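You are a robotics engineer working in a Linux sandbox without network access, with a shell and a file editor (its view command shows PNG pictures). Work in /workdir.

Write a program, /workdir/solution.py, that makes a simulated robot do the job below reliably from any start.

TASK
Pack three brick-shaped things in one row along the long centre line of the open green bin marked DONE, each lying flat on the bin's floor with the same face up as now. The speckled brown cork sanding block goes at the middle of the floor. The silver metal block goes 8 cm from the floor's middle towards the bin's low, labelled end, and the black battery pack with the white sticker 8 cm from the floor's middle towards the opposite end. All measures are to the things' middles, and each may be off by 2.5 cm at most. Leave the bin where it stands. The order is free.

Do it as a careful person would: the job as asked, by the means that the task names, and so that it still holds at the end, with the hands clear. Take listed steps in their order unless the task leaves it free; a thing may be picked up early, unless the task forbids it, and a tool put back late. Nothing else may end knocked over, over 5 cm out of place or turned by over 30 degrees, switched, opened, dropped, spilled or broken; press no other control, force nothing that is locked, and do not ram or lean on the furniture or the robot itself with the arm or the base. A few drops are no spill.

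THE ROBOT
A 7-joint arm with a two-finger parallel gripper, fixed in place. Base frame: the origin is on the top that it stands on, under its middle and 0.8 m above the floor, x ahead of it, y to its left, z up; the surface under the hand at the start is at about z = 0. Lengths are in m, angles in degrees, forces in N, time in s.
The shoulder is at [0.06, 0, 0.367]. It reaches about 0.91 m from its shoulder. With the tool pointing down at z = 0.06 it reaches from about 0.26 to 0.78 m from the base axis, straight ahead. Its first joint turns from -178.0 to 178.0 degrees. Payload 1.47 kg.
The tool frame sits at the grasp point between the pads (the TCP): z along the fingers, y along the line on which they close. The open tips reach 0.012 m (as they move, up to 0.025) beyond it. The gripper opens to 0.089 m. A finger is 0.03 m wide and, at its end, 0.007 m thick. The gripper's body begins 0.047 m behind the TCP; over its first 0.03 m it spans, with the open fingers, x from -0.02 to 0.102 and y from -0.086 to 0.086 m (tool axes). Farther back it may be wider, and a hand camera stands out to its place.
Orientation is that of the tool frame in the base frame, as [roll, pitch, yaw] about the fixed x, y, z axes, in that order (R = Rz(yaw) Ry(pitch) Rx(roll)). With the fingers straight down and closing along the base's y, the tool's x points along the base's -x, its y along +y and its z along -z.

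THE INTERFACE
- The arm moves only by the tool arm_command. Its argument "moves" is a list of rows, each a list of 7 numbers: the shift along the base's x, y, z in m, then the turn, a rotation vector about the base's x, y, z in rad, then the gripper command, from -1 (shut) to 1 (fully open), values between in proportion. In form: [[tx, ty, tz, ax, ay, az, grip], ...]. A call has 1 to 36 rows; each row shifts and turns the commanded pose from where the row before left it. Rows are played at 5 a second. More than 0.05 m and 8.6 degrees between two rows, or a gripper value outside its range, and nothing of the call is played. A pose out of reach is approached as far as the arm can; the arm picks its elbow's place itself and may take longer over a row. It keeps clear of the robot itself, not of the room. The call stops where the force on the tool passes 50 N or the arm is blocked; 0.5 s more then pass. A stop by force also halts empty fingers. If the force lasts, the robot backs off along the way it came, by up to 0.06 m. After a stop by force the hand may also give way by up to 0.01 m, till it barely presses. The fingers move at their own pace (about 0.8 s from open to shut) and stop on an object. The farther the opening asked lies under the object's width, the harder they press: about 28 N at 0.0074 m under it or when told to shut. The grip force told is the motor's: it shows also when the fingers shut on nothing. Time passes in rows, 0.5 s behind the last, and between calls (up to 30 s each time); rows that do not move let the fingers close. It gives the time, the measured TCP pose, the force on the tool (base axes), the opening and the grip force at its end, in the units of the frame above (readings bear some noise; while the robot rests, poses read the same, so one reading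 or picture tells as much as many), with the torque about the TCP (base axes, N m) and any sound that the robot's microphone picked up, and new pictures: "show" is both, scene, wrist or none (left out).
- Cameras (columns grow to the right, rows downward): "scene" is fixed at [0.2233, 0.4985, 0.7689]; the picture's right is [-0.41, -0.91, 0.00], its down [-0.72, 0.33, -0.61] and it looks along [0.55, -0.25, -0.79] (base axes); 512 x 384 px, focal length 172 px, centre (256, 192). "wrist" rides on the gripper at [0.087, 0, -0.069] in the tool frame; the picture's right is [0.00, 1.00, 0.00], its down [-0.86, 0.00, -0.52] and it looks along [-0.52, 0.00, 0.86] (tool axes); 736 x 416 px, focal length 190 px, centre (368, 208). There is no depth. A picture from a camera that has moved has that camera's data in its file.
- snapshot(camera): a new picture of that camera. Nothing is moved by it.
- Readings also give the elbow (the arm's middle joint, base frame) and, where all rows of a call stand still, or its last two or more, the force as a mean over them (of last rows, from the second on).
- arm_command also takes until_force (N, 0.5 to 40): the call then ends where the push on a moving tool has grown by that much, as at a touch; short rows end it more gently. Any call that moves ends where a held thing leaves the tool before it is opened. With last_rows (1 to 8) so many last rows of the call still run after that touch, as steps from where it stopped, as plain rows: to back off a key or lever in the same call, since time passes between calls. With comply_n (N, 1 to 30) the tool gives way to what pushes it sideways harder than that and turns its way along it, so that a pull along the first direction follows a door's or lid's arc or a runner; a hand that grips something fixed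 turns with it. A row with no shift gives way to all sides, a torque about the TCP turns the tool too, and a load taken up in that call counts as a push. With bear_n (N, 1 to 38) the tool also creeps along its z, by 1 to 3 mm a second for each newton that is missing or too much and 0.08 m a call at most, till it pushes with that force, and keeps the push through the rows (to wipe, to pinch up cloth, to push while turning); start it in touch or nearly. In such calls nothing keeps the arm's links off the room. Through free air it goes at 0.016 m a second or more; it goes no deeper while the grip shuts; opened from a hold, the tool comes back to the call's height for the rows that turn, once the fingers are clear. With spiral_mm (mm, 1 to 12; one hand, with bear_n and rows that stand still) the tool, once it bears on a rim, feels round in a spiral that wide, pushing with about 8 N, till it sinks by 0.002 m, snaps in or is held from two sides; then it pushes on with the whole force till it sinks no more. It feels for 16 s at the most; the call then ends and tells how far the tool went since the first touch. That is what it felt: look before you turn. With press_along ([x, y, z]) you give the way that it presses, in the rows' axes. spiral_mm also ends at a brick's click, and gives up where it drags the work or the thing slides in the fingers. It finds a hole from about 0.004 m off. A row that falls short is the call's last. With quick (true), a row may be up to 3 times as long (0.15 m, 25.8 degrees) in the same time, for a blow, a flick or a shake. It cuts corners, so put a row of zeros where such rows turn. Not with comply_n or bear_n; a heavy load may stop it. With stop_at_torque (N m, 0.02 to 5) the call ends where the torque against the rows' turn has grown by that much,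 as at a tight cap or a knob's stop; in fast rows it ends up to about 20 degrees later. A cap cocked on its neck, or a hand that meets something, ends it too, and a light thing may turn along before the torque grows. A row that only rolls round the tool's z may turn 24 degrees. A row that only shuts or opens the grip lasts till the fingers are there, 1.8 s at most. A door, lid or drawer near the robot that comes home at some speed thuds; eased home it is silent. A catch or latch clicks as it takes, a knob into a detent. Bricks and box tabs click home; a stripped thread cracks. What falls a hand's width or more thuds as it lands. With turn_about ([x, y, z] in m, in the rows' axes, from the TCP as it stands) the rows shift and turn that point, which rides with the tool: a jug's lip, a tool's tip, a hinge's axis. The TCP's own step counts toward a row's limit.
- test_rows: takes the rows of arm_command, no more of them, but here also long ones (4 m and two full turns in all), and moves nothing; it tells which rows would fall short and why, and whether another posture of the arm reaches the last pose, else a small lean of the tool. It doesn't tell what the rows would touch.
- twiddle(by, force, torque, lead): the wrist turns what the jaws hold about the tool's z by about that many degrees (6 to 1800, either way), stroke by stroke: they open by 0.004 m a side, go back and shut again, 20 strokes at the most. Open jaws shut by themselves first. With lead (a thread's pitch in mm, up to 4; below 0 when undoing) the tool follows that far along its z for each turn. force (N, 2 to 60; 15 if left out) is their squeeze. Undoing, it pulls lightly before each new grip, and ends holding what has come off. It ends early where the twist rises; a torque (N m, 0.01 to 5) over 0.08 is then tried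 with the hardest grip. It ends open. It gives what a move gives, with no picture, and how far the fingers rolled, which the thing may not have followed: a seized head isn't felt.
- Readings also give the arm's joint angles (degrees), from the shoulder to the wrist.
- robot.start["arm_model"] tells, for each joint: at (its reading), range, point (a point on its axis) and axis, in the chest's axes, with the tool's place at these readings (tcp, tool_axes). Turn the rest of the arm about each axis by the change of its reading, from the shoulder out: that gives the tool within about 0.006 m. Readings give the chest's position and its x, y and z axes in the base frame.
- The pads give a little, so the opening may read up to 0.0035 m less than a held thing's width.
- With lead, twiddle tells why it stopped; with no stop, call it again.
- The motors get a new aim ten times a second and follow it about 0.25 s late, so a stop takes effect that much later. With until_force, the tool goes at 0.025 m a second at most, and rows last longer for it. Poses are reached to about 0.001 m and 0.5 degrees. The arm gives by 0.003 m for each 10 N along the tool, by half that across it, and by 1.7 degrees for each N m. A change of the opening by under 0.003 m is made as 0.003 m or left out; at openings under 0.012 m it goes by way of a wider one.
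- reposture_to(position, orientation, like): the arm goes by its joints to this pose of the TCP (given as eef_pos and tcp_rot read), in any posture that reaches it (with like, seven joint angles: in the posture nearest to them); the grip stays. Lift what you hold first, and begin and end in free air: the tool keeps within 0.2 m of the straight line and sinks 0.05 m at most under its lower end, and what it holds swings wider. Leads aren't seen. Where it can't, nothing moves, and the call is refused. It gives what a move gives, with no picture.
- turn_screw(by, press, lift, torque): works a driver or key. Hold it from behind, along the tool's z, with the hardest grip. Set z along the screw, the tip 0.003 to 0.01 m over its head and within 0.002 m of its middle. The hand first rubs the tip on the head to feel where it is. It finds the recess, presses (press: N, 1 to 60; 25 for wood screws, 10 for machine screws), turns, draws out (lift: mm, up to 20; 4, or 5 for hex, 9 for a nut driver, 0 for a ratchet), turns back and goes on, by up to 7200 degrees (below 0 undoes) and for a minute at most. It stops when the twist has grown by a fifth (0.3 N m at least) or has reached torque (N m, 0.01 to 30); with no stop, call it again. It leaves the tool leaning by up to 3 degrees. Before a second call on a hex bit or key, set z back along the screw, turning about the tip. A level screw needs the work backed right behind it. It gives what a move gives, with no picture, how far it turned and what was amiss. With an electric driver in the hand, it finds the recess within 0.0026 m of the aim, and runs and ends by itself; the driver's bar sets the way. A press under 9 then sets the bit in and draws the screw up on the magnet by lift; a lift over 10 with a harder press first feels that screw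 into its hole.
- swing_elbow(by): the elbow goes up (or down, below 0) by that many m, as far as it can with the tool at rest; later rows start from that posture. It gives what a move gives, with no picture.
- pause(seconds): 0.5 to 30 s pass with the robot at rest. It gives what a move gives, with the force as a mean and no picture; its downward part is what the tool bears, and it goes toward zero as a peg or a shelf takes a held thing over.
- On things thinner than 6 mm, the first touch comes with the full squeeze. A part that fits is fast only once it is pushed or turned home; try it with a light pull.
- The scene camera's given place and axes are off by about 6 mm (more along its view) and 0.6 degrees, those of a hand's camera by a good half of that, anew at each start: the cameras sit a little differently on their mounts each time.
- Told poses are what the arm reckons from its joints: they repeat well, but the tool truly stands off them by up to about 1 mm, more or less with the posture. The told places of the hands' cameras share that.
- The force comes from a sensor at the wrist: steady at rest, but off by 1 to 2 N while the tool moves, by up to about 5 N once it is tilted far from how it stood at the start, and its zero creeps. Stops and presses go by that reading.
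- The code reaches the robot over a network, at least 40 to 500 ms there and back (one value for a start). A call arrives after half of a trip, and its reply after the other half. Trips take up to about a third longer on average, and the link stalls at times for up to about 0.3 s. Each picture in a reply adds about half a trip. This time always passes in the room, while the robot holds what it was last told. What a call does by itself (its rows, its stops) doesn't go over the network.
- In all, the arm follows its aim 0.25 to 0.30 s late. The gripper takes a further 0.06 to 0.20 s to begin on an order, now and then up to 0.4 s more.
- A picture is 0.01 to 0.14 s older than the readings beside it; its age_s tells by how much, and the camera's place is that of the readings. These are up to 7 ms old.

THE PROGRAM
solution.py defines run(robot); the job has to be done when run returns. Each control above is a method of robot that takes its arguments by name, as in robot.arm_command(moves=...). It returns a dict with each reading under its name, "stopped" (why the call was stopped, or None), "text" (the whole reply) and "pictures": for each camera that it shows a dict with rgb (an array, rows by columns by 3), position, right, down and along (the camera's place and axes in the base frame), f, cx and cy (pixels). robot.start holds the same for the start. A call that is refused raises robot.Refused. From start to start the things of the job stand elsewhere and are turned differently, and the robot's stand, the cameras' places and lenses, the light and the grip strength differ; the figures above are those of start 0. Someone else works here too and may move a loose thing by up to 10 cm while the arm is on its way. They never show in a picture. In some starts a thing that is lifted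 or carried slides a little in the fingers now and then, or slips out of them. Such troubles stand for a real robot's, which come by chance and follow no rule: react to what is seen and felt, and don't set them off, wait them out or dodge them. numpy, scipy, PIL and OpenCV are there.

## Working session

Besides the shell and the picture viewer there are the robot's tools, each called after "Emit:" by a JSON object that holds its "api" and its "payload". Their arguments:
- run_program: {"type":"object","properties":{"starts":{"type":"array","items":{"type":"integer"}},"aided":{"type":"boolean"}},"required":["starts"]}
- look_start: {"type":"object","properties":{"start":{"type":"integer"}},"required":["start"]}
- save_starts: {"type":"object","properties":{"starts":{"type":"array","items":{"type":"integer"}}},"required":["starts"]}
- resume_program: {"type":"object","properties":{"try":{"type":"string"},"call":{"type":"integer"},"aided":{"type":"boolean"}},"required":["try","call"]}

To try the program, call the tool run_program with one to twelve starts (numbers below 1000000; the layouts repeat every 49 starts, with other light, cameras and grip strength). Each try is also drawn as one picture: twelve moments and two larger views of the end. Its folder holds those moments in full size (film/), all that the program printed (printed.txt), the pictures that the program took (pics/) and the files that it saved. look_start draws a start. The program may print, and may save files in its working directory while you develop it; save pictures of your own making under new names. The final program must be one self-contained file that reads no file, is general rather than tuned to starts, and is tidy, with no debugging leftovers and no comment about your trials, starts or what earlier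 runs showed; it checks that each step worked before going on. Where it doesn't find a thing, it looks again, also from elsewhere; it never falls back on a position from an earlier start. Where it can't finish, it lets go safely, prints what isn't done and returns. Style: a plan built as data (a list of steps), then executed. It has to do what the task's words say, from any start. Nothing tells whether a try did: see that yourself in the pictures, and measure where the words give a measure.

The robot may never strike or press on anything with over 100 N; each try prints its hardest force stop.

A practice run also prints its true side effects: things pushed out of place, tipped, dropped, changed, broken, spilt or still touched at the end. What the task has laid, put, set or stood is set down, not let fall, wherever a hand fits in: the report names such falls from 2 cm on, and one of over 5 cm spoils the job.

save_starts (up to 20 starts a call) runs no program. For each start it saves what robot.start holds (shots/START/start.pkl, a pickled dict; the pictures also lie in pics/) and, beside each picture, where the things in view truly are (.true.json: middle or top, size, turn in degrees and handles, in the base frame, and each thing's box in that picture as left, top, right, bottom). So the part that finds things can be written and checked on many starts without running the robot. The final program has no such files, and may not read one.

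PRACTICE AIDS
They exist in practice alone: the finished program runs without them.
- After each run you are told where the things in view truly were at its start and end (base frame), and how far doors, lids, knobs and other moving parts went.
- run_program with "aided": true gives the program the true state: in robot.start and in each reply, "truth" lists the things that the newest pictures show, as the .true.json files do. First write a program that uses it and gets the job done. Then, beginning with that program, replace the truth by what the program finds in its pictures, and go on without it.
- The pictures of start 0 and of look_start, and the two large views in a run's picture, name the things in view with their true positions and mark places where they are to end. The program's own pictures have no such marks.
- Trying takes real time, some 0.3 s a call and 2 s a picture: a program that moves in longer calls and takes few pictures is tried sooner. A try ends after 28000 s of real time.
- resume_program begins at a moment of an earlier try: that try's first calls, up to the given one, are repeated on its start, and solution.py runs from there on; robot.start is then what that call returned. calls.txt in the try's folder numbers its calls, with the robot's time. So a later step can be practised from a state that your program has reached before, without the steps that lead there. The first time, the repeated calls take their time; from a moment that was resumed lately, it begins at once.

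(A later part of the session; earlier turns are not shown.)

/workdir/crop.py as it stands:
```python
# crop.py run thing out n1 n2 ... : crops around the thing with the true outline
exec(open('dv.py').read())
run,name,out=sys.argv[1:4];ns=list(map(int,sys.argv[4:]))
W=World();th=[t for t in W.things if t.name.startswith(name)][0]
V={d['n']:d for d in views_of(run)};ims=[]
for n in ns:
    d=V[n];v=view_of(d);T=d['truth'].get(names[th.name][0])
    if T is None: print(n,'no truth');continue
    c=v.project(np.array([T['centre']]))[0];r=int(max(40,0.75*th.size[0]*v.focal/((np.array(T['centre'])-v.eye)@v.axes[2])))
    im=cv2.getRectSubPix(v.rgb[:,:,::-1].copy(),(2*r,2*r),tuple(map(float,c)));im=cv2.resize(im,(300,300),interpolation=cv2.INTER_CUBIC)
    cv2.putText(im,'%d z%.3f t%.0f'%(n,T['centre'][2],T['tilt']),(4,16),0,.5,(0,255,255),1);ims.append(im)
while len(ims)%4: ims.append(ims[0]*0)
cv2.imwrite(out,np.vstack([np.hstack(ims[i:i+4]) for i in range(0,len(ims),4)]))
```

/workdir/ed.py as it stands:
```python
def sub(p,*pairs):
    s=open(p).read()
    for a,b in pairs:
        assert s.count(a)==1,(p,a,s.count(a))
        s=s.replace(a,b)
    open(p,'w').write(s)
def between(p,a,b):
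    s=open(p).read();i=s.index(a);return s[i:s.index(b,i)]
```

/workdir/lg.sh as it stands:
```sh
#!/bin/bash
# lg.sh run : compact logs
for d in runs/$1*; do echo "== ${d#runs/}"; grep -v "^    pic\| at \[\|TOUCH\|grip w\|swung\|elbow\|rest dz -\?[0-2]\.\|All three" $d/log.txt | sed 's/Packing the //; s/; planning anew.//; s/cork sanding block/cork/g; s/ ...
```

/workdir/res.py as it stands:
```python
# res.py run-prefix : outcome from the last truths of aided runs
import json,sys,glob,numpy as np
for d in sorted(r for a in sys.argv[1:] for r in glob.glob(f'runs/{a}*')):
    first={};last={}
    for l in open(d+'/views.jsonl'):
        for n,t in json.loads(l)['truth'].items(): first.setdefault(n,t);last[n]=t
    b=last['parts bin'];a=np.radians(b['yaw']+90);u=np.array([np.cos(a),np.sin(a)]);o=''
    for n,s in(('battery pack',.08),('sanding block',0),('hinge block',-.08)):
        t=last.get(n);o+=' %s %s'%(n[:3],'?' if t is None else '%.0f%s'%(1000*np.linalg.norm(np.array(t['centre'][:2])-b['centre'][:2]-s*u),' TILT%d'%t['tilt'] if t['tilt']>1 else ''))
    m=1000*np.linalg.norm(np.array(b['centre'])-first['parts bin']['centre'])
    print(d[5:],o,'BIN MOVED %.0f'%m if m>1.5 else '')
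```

Emit:
{"api": "run_program", "payload": {"starts": [0,15,33,1,24,44], "aided": true}}

```text
start 0: the program ran to its end; ended at 348 s after 197 calls; force stops 0; side effects: none; picture: runs/015_start0/film.png
truly, at the start (base frame, m): sanding block middle [0.648, 0.049, 0.015], turned 90.0 degrees; riveted parts bin top [0.312, 0.105, 0.004], turned -23.0 degrees; hinge block middle [0.86, 0.239, 0.011], turned 0.0 degrees; battery pack middle [0.172, 0.385, 0.023], turned 56.0 degrees; air cell middle [0.42, -0.148, 0.017]; air cell middle [0.62, -0.148, 0.017]; air cell middle [0.221, -0.148, 0.017]; parts bin middle [0.312, 0.105, 0.045], turned -23.0 degrees
truly, at the end (base frame, m): sanding block middle [0.309, 0.1, 0.019], turned 157.0 degrees; riveted parts bin top [0.312, 0.105, 0.004], turned -23.0 degrees; hinge block middle [0.277, 0.026, 0.015], turned -23.0 degrees; battery pack middle [0.341, 0.18, 0.027], turned 66.0 degrees; parts bin middle [0.312, 0.105, 0.045], turned -23.0 degrees; air cell middle [0.42, -0.148, 0.017]; air cell middle [0.221, -0.148, 0.017]; air cell middle [0.62, -0.148, 0.017]
truly, parts that move: upholstery bench first drawer slides from 0 (shut) to 331 (open) mm: 11 at the start, 11 to 11 on the way, 11 at the end

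start 15: the program ran to its end; ended at 387 s after 198 calls; force stops 0; side effects: none; picture: runs/015_start15/film.png
truly, at the start (base frame, m): sanding block middle [0.133, -0.8, 0.015], turned 0.0 degrees; riveted parts bin top [0.22, -0.401, 0.004], turned -174.0 degrees; hinge block middle [0.39, -0.78, 0.011], turned -90.0 degrees; battery pack middle [0.173, -0.082, 0.023], turned 9.0 degrees; parts bin middle [0.22, -0.401, 0.045], turned -174.0 degrees
truly, at the end (base frame, m): sanding block middle [0.217, -0.398, 0.019], turned 6.0 degrees; riveted parts bin top [0.22, -0.401, 0.004], turned -174.0 degrees; hinge block middle [0.213, -0.318, 0.015], turned 6.0 degrees; battery pack middle [0.231, -0.486, 0.027], turned -84.0 degrees; parts bin middle [0.22, -0.401, 0.045], turned -174.0 degrees; air cell middle [-0.148, -0.42, 0.017]; air cell middle [-0.148, -0.22, 0.017]

start 33: the program ran to its end; ended at 409 s after 296 calls; force stops 0; side effects: none; picture: runs/015_start33/film.png
truly, at the start (base frame, m): sanding block middle [-0.057, 0.197, 0.015], turned -90.0 degrees; riveted parts bin top [0.398, 0.088, 0.004], turned -126.0 degrees; battery pack middle [0.284, -0.154, 0.023], turned -154.0 degrees; parts bin middle [0.398, 0.088, 0.045], turned -126.0 degrees
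truly, at the end (base frame, m): sanding block middle [0.394, 0.09, 0.019], turned -126.0 degrees; riveted parts bin top [0.398, 0.088, 0.004], turned -126.0 degrees; hinge block middle [0.33, 0.136, 0.015], turned -126.0 degrees; battery pack middle [0.467, 0.037, 0.027], turned 144.0 degrees; parts bin middle [0.398, 0.088, 0.045], turned -126.0 degrees
truly, parts that move: upholstery bench first drawer slides from 0 (shut) to 331 (open) mm: 11 at the start, 11 to 11 on the way, 11 at the end

start 1: the program ran to its end; ended at 217 s after 115 calls; force stops 0; side effects: none; picture: runs/015_start1/film.png
truly, at the start (base frame, m): sanding block middle [0.1, -0.583, 0.015], turned 0.0 degrees; riveted parts bin top [0.268, -0.253, 0.004], turned -82.0 degrees; hinge block middle [0.267, -0.594, 0.011], turned -90.0 degrees; battery pack middle [0.171, 0.18, 0.023], turned 16.0 degrees; parts bin middle [0.268, -0.253, 0.045], turned -82.0 degrees
truly, at the end (base frame, m): sanding block middle [0.264, -0.254, 0.019], turned 98.0 degrees; riveted parts bin top [0.268, -0.253, 0.004], turned -82.0 degrees; hinge block middle [0.185, -0.264, 0.015], turned -82.0 degrees; battery pack middle [0.351, -0.243, 0.027], turned 8.0 degrees; parts bin middle [0.268, -0.253, 0.045], turned -82.0 degrees
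truly, parts that move: upholstery bench first drawer slides from 0 (shut) to 331 (open) mm: 11 at the start, 11 to 11 on the way, 11 at the end

start 24: the program ran to its end; ended at 197 s after 120 calls; force stops 0; side effects: none; picture: runs/015_start24/film.png
truly, at the start (base frame, m): sanding block middle [0.444, -0.373, 0.015], turned 45.0 degrees; riveted parts bin top [0.405, -0.143, 0.004], turned -50.0 degrees; hinge block middle [0.585, -0.191, 0.011], turned -45.0 degrees; battery pack middle [0.301, 0.117, 0.023], turned 172.0 degrees; parts bin middle [0.405, -0.143, 0.045], turned -50.0 degrees; air cell middle [0.122, -0.402, 0.017]; upholstery bench first drawer middle [0.483, -0.182, -0.124], slid to 0.011 (shut 0.0, open 0.331); air cell middle [0.263, -0.543, 0.017]
truly, at the end (base frame, m): sanding block middle [0.402, -0.146, 0.019], turned -50.0 degrees; riveted parts bin top [0.405, -0.143, 0.004], turned -50.0 degrees; hinge block middle [0.339, -0.196, 0.015], turned -50.0 degrees; battery pack middle [0.472, -0.088, 0.027], turned -140.0 degrees; parts bin middle [0.405, -0.143, 0.045], turned -50.0 degrees; upholstery bench first drawer middle [0.483, -0.182, -0.124], slid to 0.011 (shut 0.0, open 0.331)
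truly, parts that move: upholstery bench first drawer slides from 0 (shut) to 331 (open) mm: 11 at the start, 11 to 11 on the way, 11 at the end

start 44: the program ran to its end; ended at 362 s after 232 calls; force stops 0; side effects: none; picture: runs/015_start44/film.png
truly, at the start (base frame, m): sanding block middle [0.753, -0.444, 0.015], turned 45.0 degrees; riveted parts bin top [0.489, -0.188, 0.004], turned 121.0 degrees; hinge block middle [0.827, -0.286, 0.011], turned -45.0 degrees; battery pack middle [0.272, -0.037, 0.023], turned -127.0 degrees; parts bin middle [0.489, -0.188, 0.045], turned 121.0 degrees
truly, at the end (base frame, m): sanding block middle [0.491, -0.189, 0.019], turned -59.0 degrees; riveted parts bin top [0.486, -0.19, 0.004], turned 121.0 degrees; hinge block middle [0.556, -0.145, 0.015], turned -59.0 degrees; battery pack middle [0.415, -0.231, 0.027], turned -149.0 degrees; parts bin middle [0.486, -0.19, 0.045], turned 121.0 degrees
```

```bash
cd /workdir
python res.py 015; ./lg.sh 015 | grep -v "err 0\|PLAN.* pick\|deliver \[.\?[0-9][0-9]\?\. " 
```

```text
015_start0  bat 3 san 6 hin 7 
015_start1  bat 4 san 4 hin 4 
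015_start15  bat 6 san 4 hin 4 
015_start24  bat 7 san 4 hin 5 
015_start33  bat 6 san 4 hin 3 
015_start44  bat 2 san 5 hin 4 BIN MOVED 4
== 015_start0
 stop: stopped in row 6: the held thing left the tool; th [0.2699, 0.3657, 0.0826] F [-0.2, -0.1, 0.1] w 0.0601
battery: the battery slipped out of the fingers
 tumbled fit bat d3 s0.85 face 0 tilt 0 e [-0. 0. -1.] true tilt 0
 rest dz 7.1
 rest dz 6.1
t136 PLAN silver 8.4 drag [ 17.1 0.81 0.03 38.72 -10.96 -13.34] move [-0.09 0. ] -30
silver: the silver isn't where it was
t148 PLAN silver 7.7 drag [ 20.17 0.8 0.03 28.08 -11.03 -19.73] move [-0.09 0. ] 0
 tumbled fit sil d3 s0.95 face 0 tilt 0 e [-0. -0. 0.] true tilt 0
 stop: stopped in row 4: the held thing left the tool; th [0.6396, 0.1403, 0.0754] F [-0.3, 0.0, -0.1] w 0.0548
silver: the silver slipped out of the fingers
 tumbled fit sil d3 s0.94 face 0 tilt 0 e [0. 0. 0.] true tilt 0
 stop: stopped in row 3: the held thing left the tool; th [0.7012, 0.1961, 0.0568] F [-0.2, 0.2, 0.0] w 0.0548
silver: the silver slipped out of the fingers
 tumbled fit sil d3 s0.94 face 0 tilt 0 e [-0. 0. 0.] true tilt 0
 stop: stopped in row 10: the held thing left the tool; t [0.4752, 0.0045, 0.0747] F [-0.3, 0.3, 0.0] w 0.0548
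silver: the silver slipped out of the fingers
 tumbled fit sil d3 s0.94 face 0 tilt 0 e [ 0. -0. 0.] true tilt 0
== 015_start1
 stop: stopped in row 15: the held thing left the tool; t [0.0418, -0.2679, 0.0765] F [0.0, 0.4, -0.1] w 0.0476
cork: the cork slipped out of the fingers
 tumbled fit cor d3 s0.96 face 0 tilt 0 e [-1. -0. 0.] true tilt 0
 rest dz 10.2
 rest dz 4.0
== 015_start15
 stop: stopped in row 3: the held thing left the tool; th [0.1897, -0.0848, 0.0739] F [-0.2, 0.5, 2.0] w 0.0602
battery: the battery slipped out of the fingers
 tumbled fit bat d3 s0.95 face 0 tilt 0 e [ 1. -0. -1.] true tilt 0
 stop: stopped in row 10: the held thing left the tool; t [0.1658, -0.1895, 0.0915] F [0.3, 0.2, -0.7] w 0.0602
battery: the battery slipped out of the fingers
 tumbled fit bat d3 s0.89 face 0 tilt 0 e [-0. -1. -1.] true tilt 0
 rest dz 7.1
t156 PLAN cork s 18.3 push [-90.58 0.77 0.03 24.89 2.38 5.11] move [ 0.032 -0.008] -51
 tumbled fit cor d3 s0.96 face 0 tilt 0 e [-1. -1. 0.] true tilt 0
t189 PLAN cork s 7.0 drag [-83.91 0.8 0.03 34.37 26.31 50.09] move [-0.075 0.13 ] 0
 tumbled fit cor d3 s0.96 face 0 tilt 0 e [-1. -2. 0.] true tilt 0
cork: the cork isn't where it was
 tumbled fit cor d3 s0.95 face 0 tilt 0 e [-1. -0. 0.] true tilt 0
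 rest dz 5.3
t298 PLAN silver 6.3 drag [-66.51 0.82 0.03 47.47 -18.04 -15.86] move [-0.045 0.078] -30
 tumbled fit sil d3 s0.94 face 0 tilt 0 e [-1. -0. 0.] true tilt 0
== 015_start24
cork: the cork slipped out of the fingers
 tumbled fit cor d3 s0.95 face 0 tilt 0 e [ 1. -1. 0.] true tilt 0
t125 PLAN silver 4.0 drag [-20.09 0.56 0.03 -0. -0. -25.45] move [0.04 0. ] -30
 tumbled fit sil d3 s0.91 face 0 tilt 0 e [ 0. -1. 0.] true tilt 0
== 015_start33
t66 PLAN cork s 11.1 drag [115.65 0.27 0.03 -5.56 11.53 -25.74] move [0.13 0.075] 30
 tumbled fit cor d3 s0.96 face 0 tilt 0 e [ 0. -1. 0.] true tilt 0
Going for a look: it found no way there; nothing moved.
Going for a look: it found no way there; nothing moved.
Going for a look: it found no way there; nothing moved.
Going for a look: it found no way there; nothing moved.
Going for a look: it found no way there; nothing moved.
Going for a look: it found no way there; nothing moved.
Going for a look: it found no way there; nothing moved.
Going for a look: it found no way there; nothing moved.
Going for a look: it found no way there; nothing moved.
t232 PLAN silver 7.9 drag [-172.3 0.24 0.03 -9.91 1.33 -7.54] move [-0.078 -0.045] 60
 tumbled fit sil d4 s0.92 face 0 tilt 0 e [ 0. -0. 0.] true tilt 0
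 test_rows: would fall short: row 1, 3, 6 (row 1: the arm would meet the robot's body; short by 0.022 m and 2.0 degrees; another p
silver: there is no way to that pose
 test_rows: would fall short: row 2 (row 2: the arm would meet the robot's body; short by 0.011 m and 6.0 degrees; another posture
silver: there is no way to that pose
 test_rows: would fall short: row 1, 2, 3, 4, 5, 6, 7, 8 (row 1: the arm would meet the robot's body; short by 0.034 m and 6.0 deg
silver: there is no way to that pose
 test_rows: would fall short: row 1, 2, 3, 4, 5, 6, 7, 8, 9, 10, 11, 12, 13, 14, 15 (row 1: the arm would meet the robot's body; s
silver: there is no way to that pose
 test_rows: would fall short: row 1, 2, 3, 4, 5, 6, 7, 8, 9, 10, 11, 12, 13, 14 (row 1: the arm would meet the robot's body; short
silver: there is no way to that pose
 test_rows: would fall short: row 1, 3, 4, 5, 8 (row 1: the arm would meet the robot's body; short by 0.021 m and 1.0 degrees; ano
silver: there is no way to that pose
 test_rows: would fall short: row 1, 3, 4, 5 (row 1: the arm would meet the robot's body; short by 0.021 m and 0.0 degrees; anothe
silver: there is no way to that pose
 test_rows: would fall short: row 1, 2, 3, 4, 5, 7, 8, 9 (row 1: the arm would meet the robot's body; short by 0.021 m and 2.0 deg
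silver: there is no way to that pose
 test_rows: would fall short: row 1, 2, 3, 4, 5, 6, 7, 8, 9, 10, 11 (row 1: the arm would meet the robot's body; short by 0.009 m 
silver: there is no way to that pose
 test_rows: would fall short: row 1, 2, 3, 4, 5, 6, 7, 8, 9, 10, 11 (row 1: the arm would meet the robot's body; short by 0.02 m a
silver: there is no way to that pose
 test_rows: would fall short: row 1, 2, 3, 4, 5, 6, 7, 8, 9, 10, 11, 12, 13, 14, 15 (row 1: the arm would meet the robot's body; s
silver: there is no way to that pose
 test_rows: would fall short: row 1, 2, 3, 4, 5, 6, 7, 8, 9, 10, 11, 12, 13, 14, 15, 16, 17, 18, 19 (row 1: the arm would meet the
silver: there is no way to that pose
 test_rows: would fall short: row 2, 3, 4, 5, 6, 7, 8, 9, 10, 11, 12, 13, 14, 15 (row 2: the arm would meet the robot's body; shor
silver: there is no way to that pose
 test_rows: would fall short: row 1, 2, 3, 4, 5, 6, 7, 8, 9, 10, 11 (row 1: the arm would meet the robot's body; short by 0.009 m 
silver: there is no way to that pose
 test_rows: would fall short: row 1, 2, 3, 4, 5, 6, 7, 8, 9, 10, 11, 12, 13, 14 (row 1: the arm would meet the robot's body; short
silver: there is no way to that pose
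 test_rows: would fall short: row 1, 2, 3, 4, 5, 6, 7, 8, 9, 10, 11, 12, 13, 14, 15, 16, 17, 18, 19, 20, 21 (row 1: the arm would 
silver: there is no way to that pose
 test_rows: would fall short: row 1, 2, 3, 4, 5, 6, 7, 8, 9, 10, 11, 12, 13, 14, 15, 16, 17, 18, 19 (row 1: the arm would meet the
silver: there is no way to that pose
 test_rows: would fall short: row 1, 2, 3, 4, 5, 6, 7, 8, 9, 10, 11, 12, 13, 14, 15 (row 1: the arm would meet the robot's body; s
silver: there is no way to that pose
 test_rows: would fall short: row 1, 2, 3, 4, 5, 6, 7, 8, 9, 10, 11, 12, 13, 14, 15, 16, 17, 18, 19 (row 1: the arm would meet the
silver: there is no way to that pose
 test_rows: would fall short: row 1, 2, 3, 4, 5, 6, 7, 8, 9, 10, 11 (row 1: the arm would meet the robot's body; short by 0.021 m 
silver: there is no way to that pose
 test_rows: would fall short: row 1, 2, 3, 4, 5, 6, 7, 8, 9, 10, 11 (row 1: the arm would meet the robot's body; short by 0.009 m 
silver: there is no way to that pose
 test_rows: would fall short: row 1, 2, 3, 4, 5, 6, 7, 8, 9, 10, 11, 12, 13, 14, 15, 16, 17, 18, 19 (row 1: the arm would meet the
silver: there is no way to that pose
 test_rows: would fall short: row 1, 2, 3, 4, 5, 6, 7, 8, 9, 10, 11, 12, 13, 14, 15, 16, 17, 18, 19, 20, 21, 22, 23 (row 1: the ar
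silver: there is no way to that pose
t349 PLAN silver 0.0 down 
 tumbled fit sil d3 s0.94 face 0 tilt 0 e [-1. -1. 0.] true tilt 0
== 015_start44
battery: the battery didn't come to rest where it should
 rest dz 23.6
 tumbled fit bat d3 s0.89 face 0 tilt 0 e [-1. 0. -1.] true tilt 0
t105 PLAN cork s 18.6 push [-38.02 0.77 0.03 24.91 2.22 4.78] move [0.025 0.016] -43
 tumbled fit cor d3 s0.96 face 0 tilt 0 e [-3. -0. 0.] true tilt 0
t131 PLAN cork s 10.0 drag [-33.58 0.8 0.03 34.59 25.99 49.58] move [-0.13 0.075] 30
 tumbled fit cor d3 s0.92 face 0 tilt 0 e [-1. 0. 0.] true tilt 0
 stop: stopped in row 6: the held thing left the tool; th [0.5397, -0.387, 0.0803] F [0.1, -0.1, 0.1] w 0.0472
cork: the cork slipped out of the fingers
 tumbled fit cor d3 s0.96 face 0 tilt 0 e [-2. -1. 0.] true tilt 0
 stop: stopped in row 6: the held thing left the tool; th [0.4651, -0.4295, 0.0771] F [0.0, 0.2, 0.2] w 0.0472
cork: the cork slipped out of the fingers
 tumbled fit cor d3 s0.95 face 0 tilt 0 e [-3. -1. 0.] true tilt 0
 rest dz 7.1
t261 PLAN silver 5.7 drag [-20.18 0.81 0.03 37.32 -15.57 -19.4 ] move [-0.078 0.045] 0
 tumbled fit sil d3 s0.89 face 0 tilt 0 e [-1. -0. 0.] true tilt 0
 stop: stopped in row 7: the held thing left the tool; th [0.6685, -0.1392, 0.0969] F [-0.1, -0.3, -0.3] w 0.0544
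silver: the silver slipped out of the fingers
 tumbled fit sil d3 s0.93 face 0 tilt 0 e [-2. -0. 0.] true tilt 0
```

```bash
cd /workdir && sed -n '/t232/,$p' runs/015_start33/log.txt | grep -v "^    pic\|no way" | cut -c1-150 | awk '!/test_rows/ || c++<2' | awk '!/deliver/ || d++%6==0' | head -32; echo; sed -n '1,/rest dz 23/p' runs/015_start44/log.txt | awk -F'|' '{print $1,$3}' | cut -c1-130 | tail -13
```

```text
t232 PLAN silver 7.9 drag [-172.3     0.24    0.03   -9.91    1.33   -7.54] move [-0.078 -0.045] 60
  t241 at [-172.68    0.25    0.1    -9.92    1.26   -7.18] dq [ 35.  -0. -36.  -0.  -3.  -0.   2.]
  grip w 0.0447 of 0.045 22.5 F [-0.5, 0.6, 0.3]
  t261 swung
  t262 at [-157.21    0.32    0.17   -3.27  -19.74  -90.6 ] dq [ 4.  0. -6. -1. -5.  0.  6.]
  t270 at [-147.17    0.3     0.21    7.46  -23.73   33.95] dq [ 7.  0. -9. -1. -8.  2.  8.]
    tumbled fit sil d4 s0.92 face 0 tilt 0 e [ 0. -0.  0.] true tilt 0
t272 PLAN silver 1.8 pick [-165.63    0.32    0.03   14.57  -13.85  -42.63]
  t277 at [-162.42    0.3     0.1    13.79  -14.63  -45.84] dq [  -8.   -7.  -21.   -6. -137.   30.  105.]
  grip w 0.0699 of 0.070 22.5 F [-0.3, 0.4, 1.0]
t285 PLAN silver 0.2 deliver [-85.   0.] yaw -90 face 0 gate
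    elbow 0.10 -> 0.10 in 1.0s, tool moved 0.4 dq [-19.  -3.  21.   1.  23.  -3. -18.]
    elbow 0.27 -> 0.27 in 1.0s, tool moved 0.8 dq [-47. -22.  49.  -1.  54.   6. -46.]
      test_rows: would fall short: row 1, 3, 6 (row 1: the arm would meet the robot's body; short by 0.022 m and 2.0 degrees; another posture of the a
    elbow 0.27 -> 0.27 in 1.9s, tool moved 0.0 dq [-47. -22.  49.  -1.  54.   6. -46.]
      test_rows: would fall short: row 2 (row 2: the arm would meet the robot's body; short by 0.011 m and 6.0 degrees; another posture of the arm rea
    elbow 0.27 -> 0.27 in 1.7s, tool moved 0.0 dq [-47. -22.  49.  -1.  54.   6. -46.]
    elbow 0.27 -> 0.27 in 1.6s, tool moved 0.0 dq [-47. -22.  49.  -1.  54.   6. -46.]
    elbow 0.27 -> 0.27 in 1.6s, tool moved 0.0 dq [-47. -22.  49.  -1.  54.   6. -46.]
    elbow 0.27 -> 0.27 in 2.1s, tool moved 0.0 dq [-47. -22.  49.  -1.  54.   6. -46.]
t317 PLAN silver 0.1 deliver [ 63. 212.] yaw -161 face 0 over
    elbow 0.27 -> 0.27 in 2.0s, tool moved 0.0 dq [-47. -22.  49.  -1.  54.   6. -46.]
    elbow 0.27 -> 0.27 in 2.0s, tool moved 0.0 dq [-47. -22.  49.  -1.  54.   6. -46.]
    elbow 0.27 -> 0.27 in 2.1s, tool moved 0.0 dq [-47. -22.  49.  -1.  54.   6. -46.]
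    elbow 0.27 -> 0.27 in 1.6s, tool moved 0.0 dq [-47. -22.  49.  -1.  54.   6. -46.]
    elbow 0.27 -> 0.27 in 1.6s, tool moved 0.0 dq [-47. -22.  49.  -1.  54.   6. -46.]
    elbow 0.27 -> 0.27 in 2.0s, tool moved 0.0 dq [-47. -22.  49.  -1.  54.   6. -46.]
t328 PLAN silver 0.0 deliver [238. -31.] yaw -41 face 0 over
    elbow 0.27 -> 0.27 in 1.6s, tool moved 0.0 dq [-47. -22.  49.  -1.  54.   6. -46.]
    elbow 0.27 -> 0.27 in 2.1s, tool moved 0.0 dq [-47. -22.  49.  -1.  54.   6. -46.]
    elbow 0.27 -> 0.27 in 1.6s, tool moved 0.0 dq [-47. -22.  49.  -1.  54.   6. -46.]
    elbow 0.27 -> 0.27 in 1.9s, tool moved 0.0 dq [-47. -22.  49.  -1.  54.   6. -46.]

t16 PLAN batter 2.3 pick [ -8.79   0.22   0.04  -9.83 -17.51  60.07] 
  t26 at [ -3.52   0.23   0.1  -11.41 -16.53  54.65] dq [ 3.  0. -5. -1. -7.  0.  6.] 
    pic3 W   bat d3 s0.73 e(-2,-1,-1)1 
  grip w 0.0752 of 0.075 22.5 F [0.4, 0.8, 1.5] 
t35 PLAN batter 1.4 deliver [85. -0.] yaw -90 face 0 over 
    pic4 W   bat d3 s0.73 e(1,2,20)1 
  t43 at [-32.59   0.43   0.07  -8.78 -18.16  62.55] dq [ 18.   1. -18.   0.   8.  -3.  -4.] 
      stop: stopped in row 5: TOUCH [0.4192, -0.2298, 0.0642] F [0.3, 0.2, -1.5] w 0.0749 
Packing the battery pack: the battery pack didn't come to rest where it should; planning anew. 
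t45 PLAN batter 0.0 deliver [249.  76.] yaw -120 face 0 over 
  t50 at [-55.84   0.46   0.07 -10.92 -16.99  55.47] dq [ 22.   3. -23.   0.  16.  -3.  -9.] 
      stop: stopped in row 4: TOUCH [0.3201, -0.3812, 0.062] F [0.0, 0.1, -1.6] w 0.0749 
  rest dz 23.6 
```

```bash
cd /workdir && wc -l src/*.py && cat build.sh lg.sh res.py
```

```text
  138 src/a_head.py
  415 src/b_vision.py
   55 src/c_room.py
  181 src/d_motion.py
  115 src/e_world.py
  321 src/f_plans.py
  342 src/g_run.py
   80 src/z_dev.py
 1647 total
#!/bin/bash
# build.sh [dev|quiet]
cd /workdir
python - "$1" <<'PY'
import sys
parts=[open(f'src/{n}.py').read().strip('\n') for n in('a_head','b_vision','c_room','d_motion','e_world','f_plans','g_run')]
s='\n\n\n'.join(parts)+'\n'
if sys.argv[1]: s+=open('src/z_dev.py').read().replace('VERBOSE_FLAG',str(sys.argv[1]=='dev'))
open('solution.py','w').write(s)
PY
python -c "import ast;ast.parse(open('/workdir/solution.py').read())"; wc -l solution.py
#!/bin/bash
# lg.sh run : compact logs
for d in runs/$1*; do echo "== ${d#runs/}"; grep -v "^    pic\| at \[\|TOUCH\|grip w\|swung\|elbow\|rest dz -\?[0-2]\.\|All three" $d/log.txt | sed 's/Packing the //; s/; planning anew.//; s/cork sanding block/cork/g; s/battery pack/battery/g; s/silver block/silver/g; s/  */ /g' | cut -c1-${2:-130}; done
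# res.py run-prefix : outcome from the last truths of aided runs
import json,sys,glob,numpy as np
for d in sorted(r for a in sys.argv[1:] for r in glob.glob(f'runs/{a}*')):
    first={};last={}
    for l in open(d+'/views.jsonl'):
        for n,t in json.loads(l)['truth'].items(): first.setdefault(n,t);last[n]=t
    b=last['parts bin'];a=np.radians(b['yaw']+90);u=np.array([np.cos(a),np.sin(a)]);o=''
    for n,s in(('battery pack',.08),('sanding block',0),('hinge block',-.08)):
        t=last.get(n);o+=' %s %s'%(n[:3],'?' if t is None else '%.0f%s'%(1000*np.linalg.norm(np.array(t['centre'][:2])-b['centre'][:2]-s*u),' TILT%d'%t['tilt'] if t['tilt']>1 else ''))
    m=1000*np.linalg.norm(np.array(b['centre'])-first['parts bin']['centre'])
    print(d[5:],o,'BIN MOVED %.0f'%m if m>1.5 else '')
```

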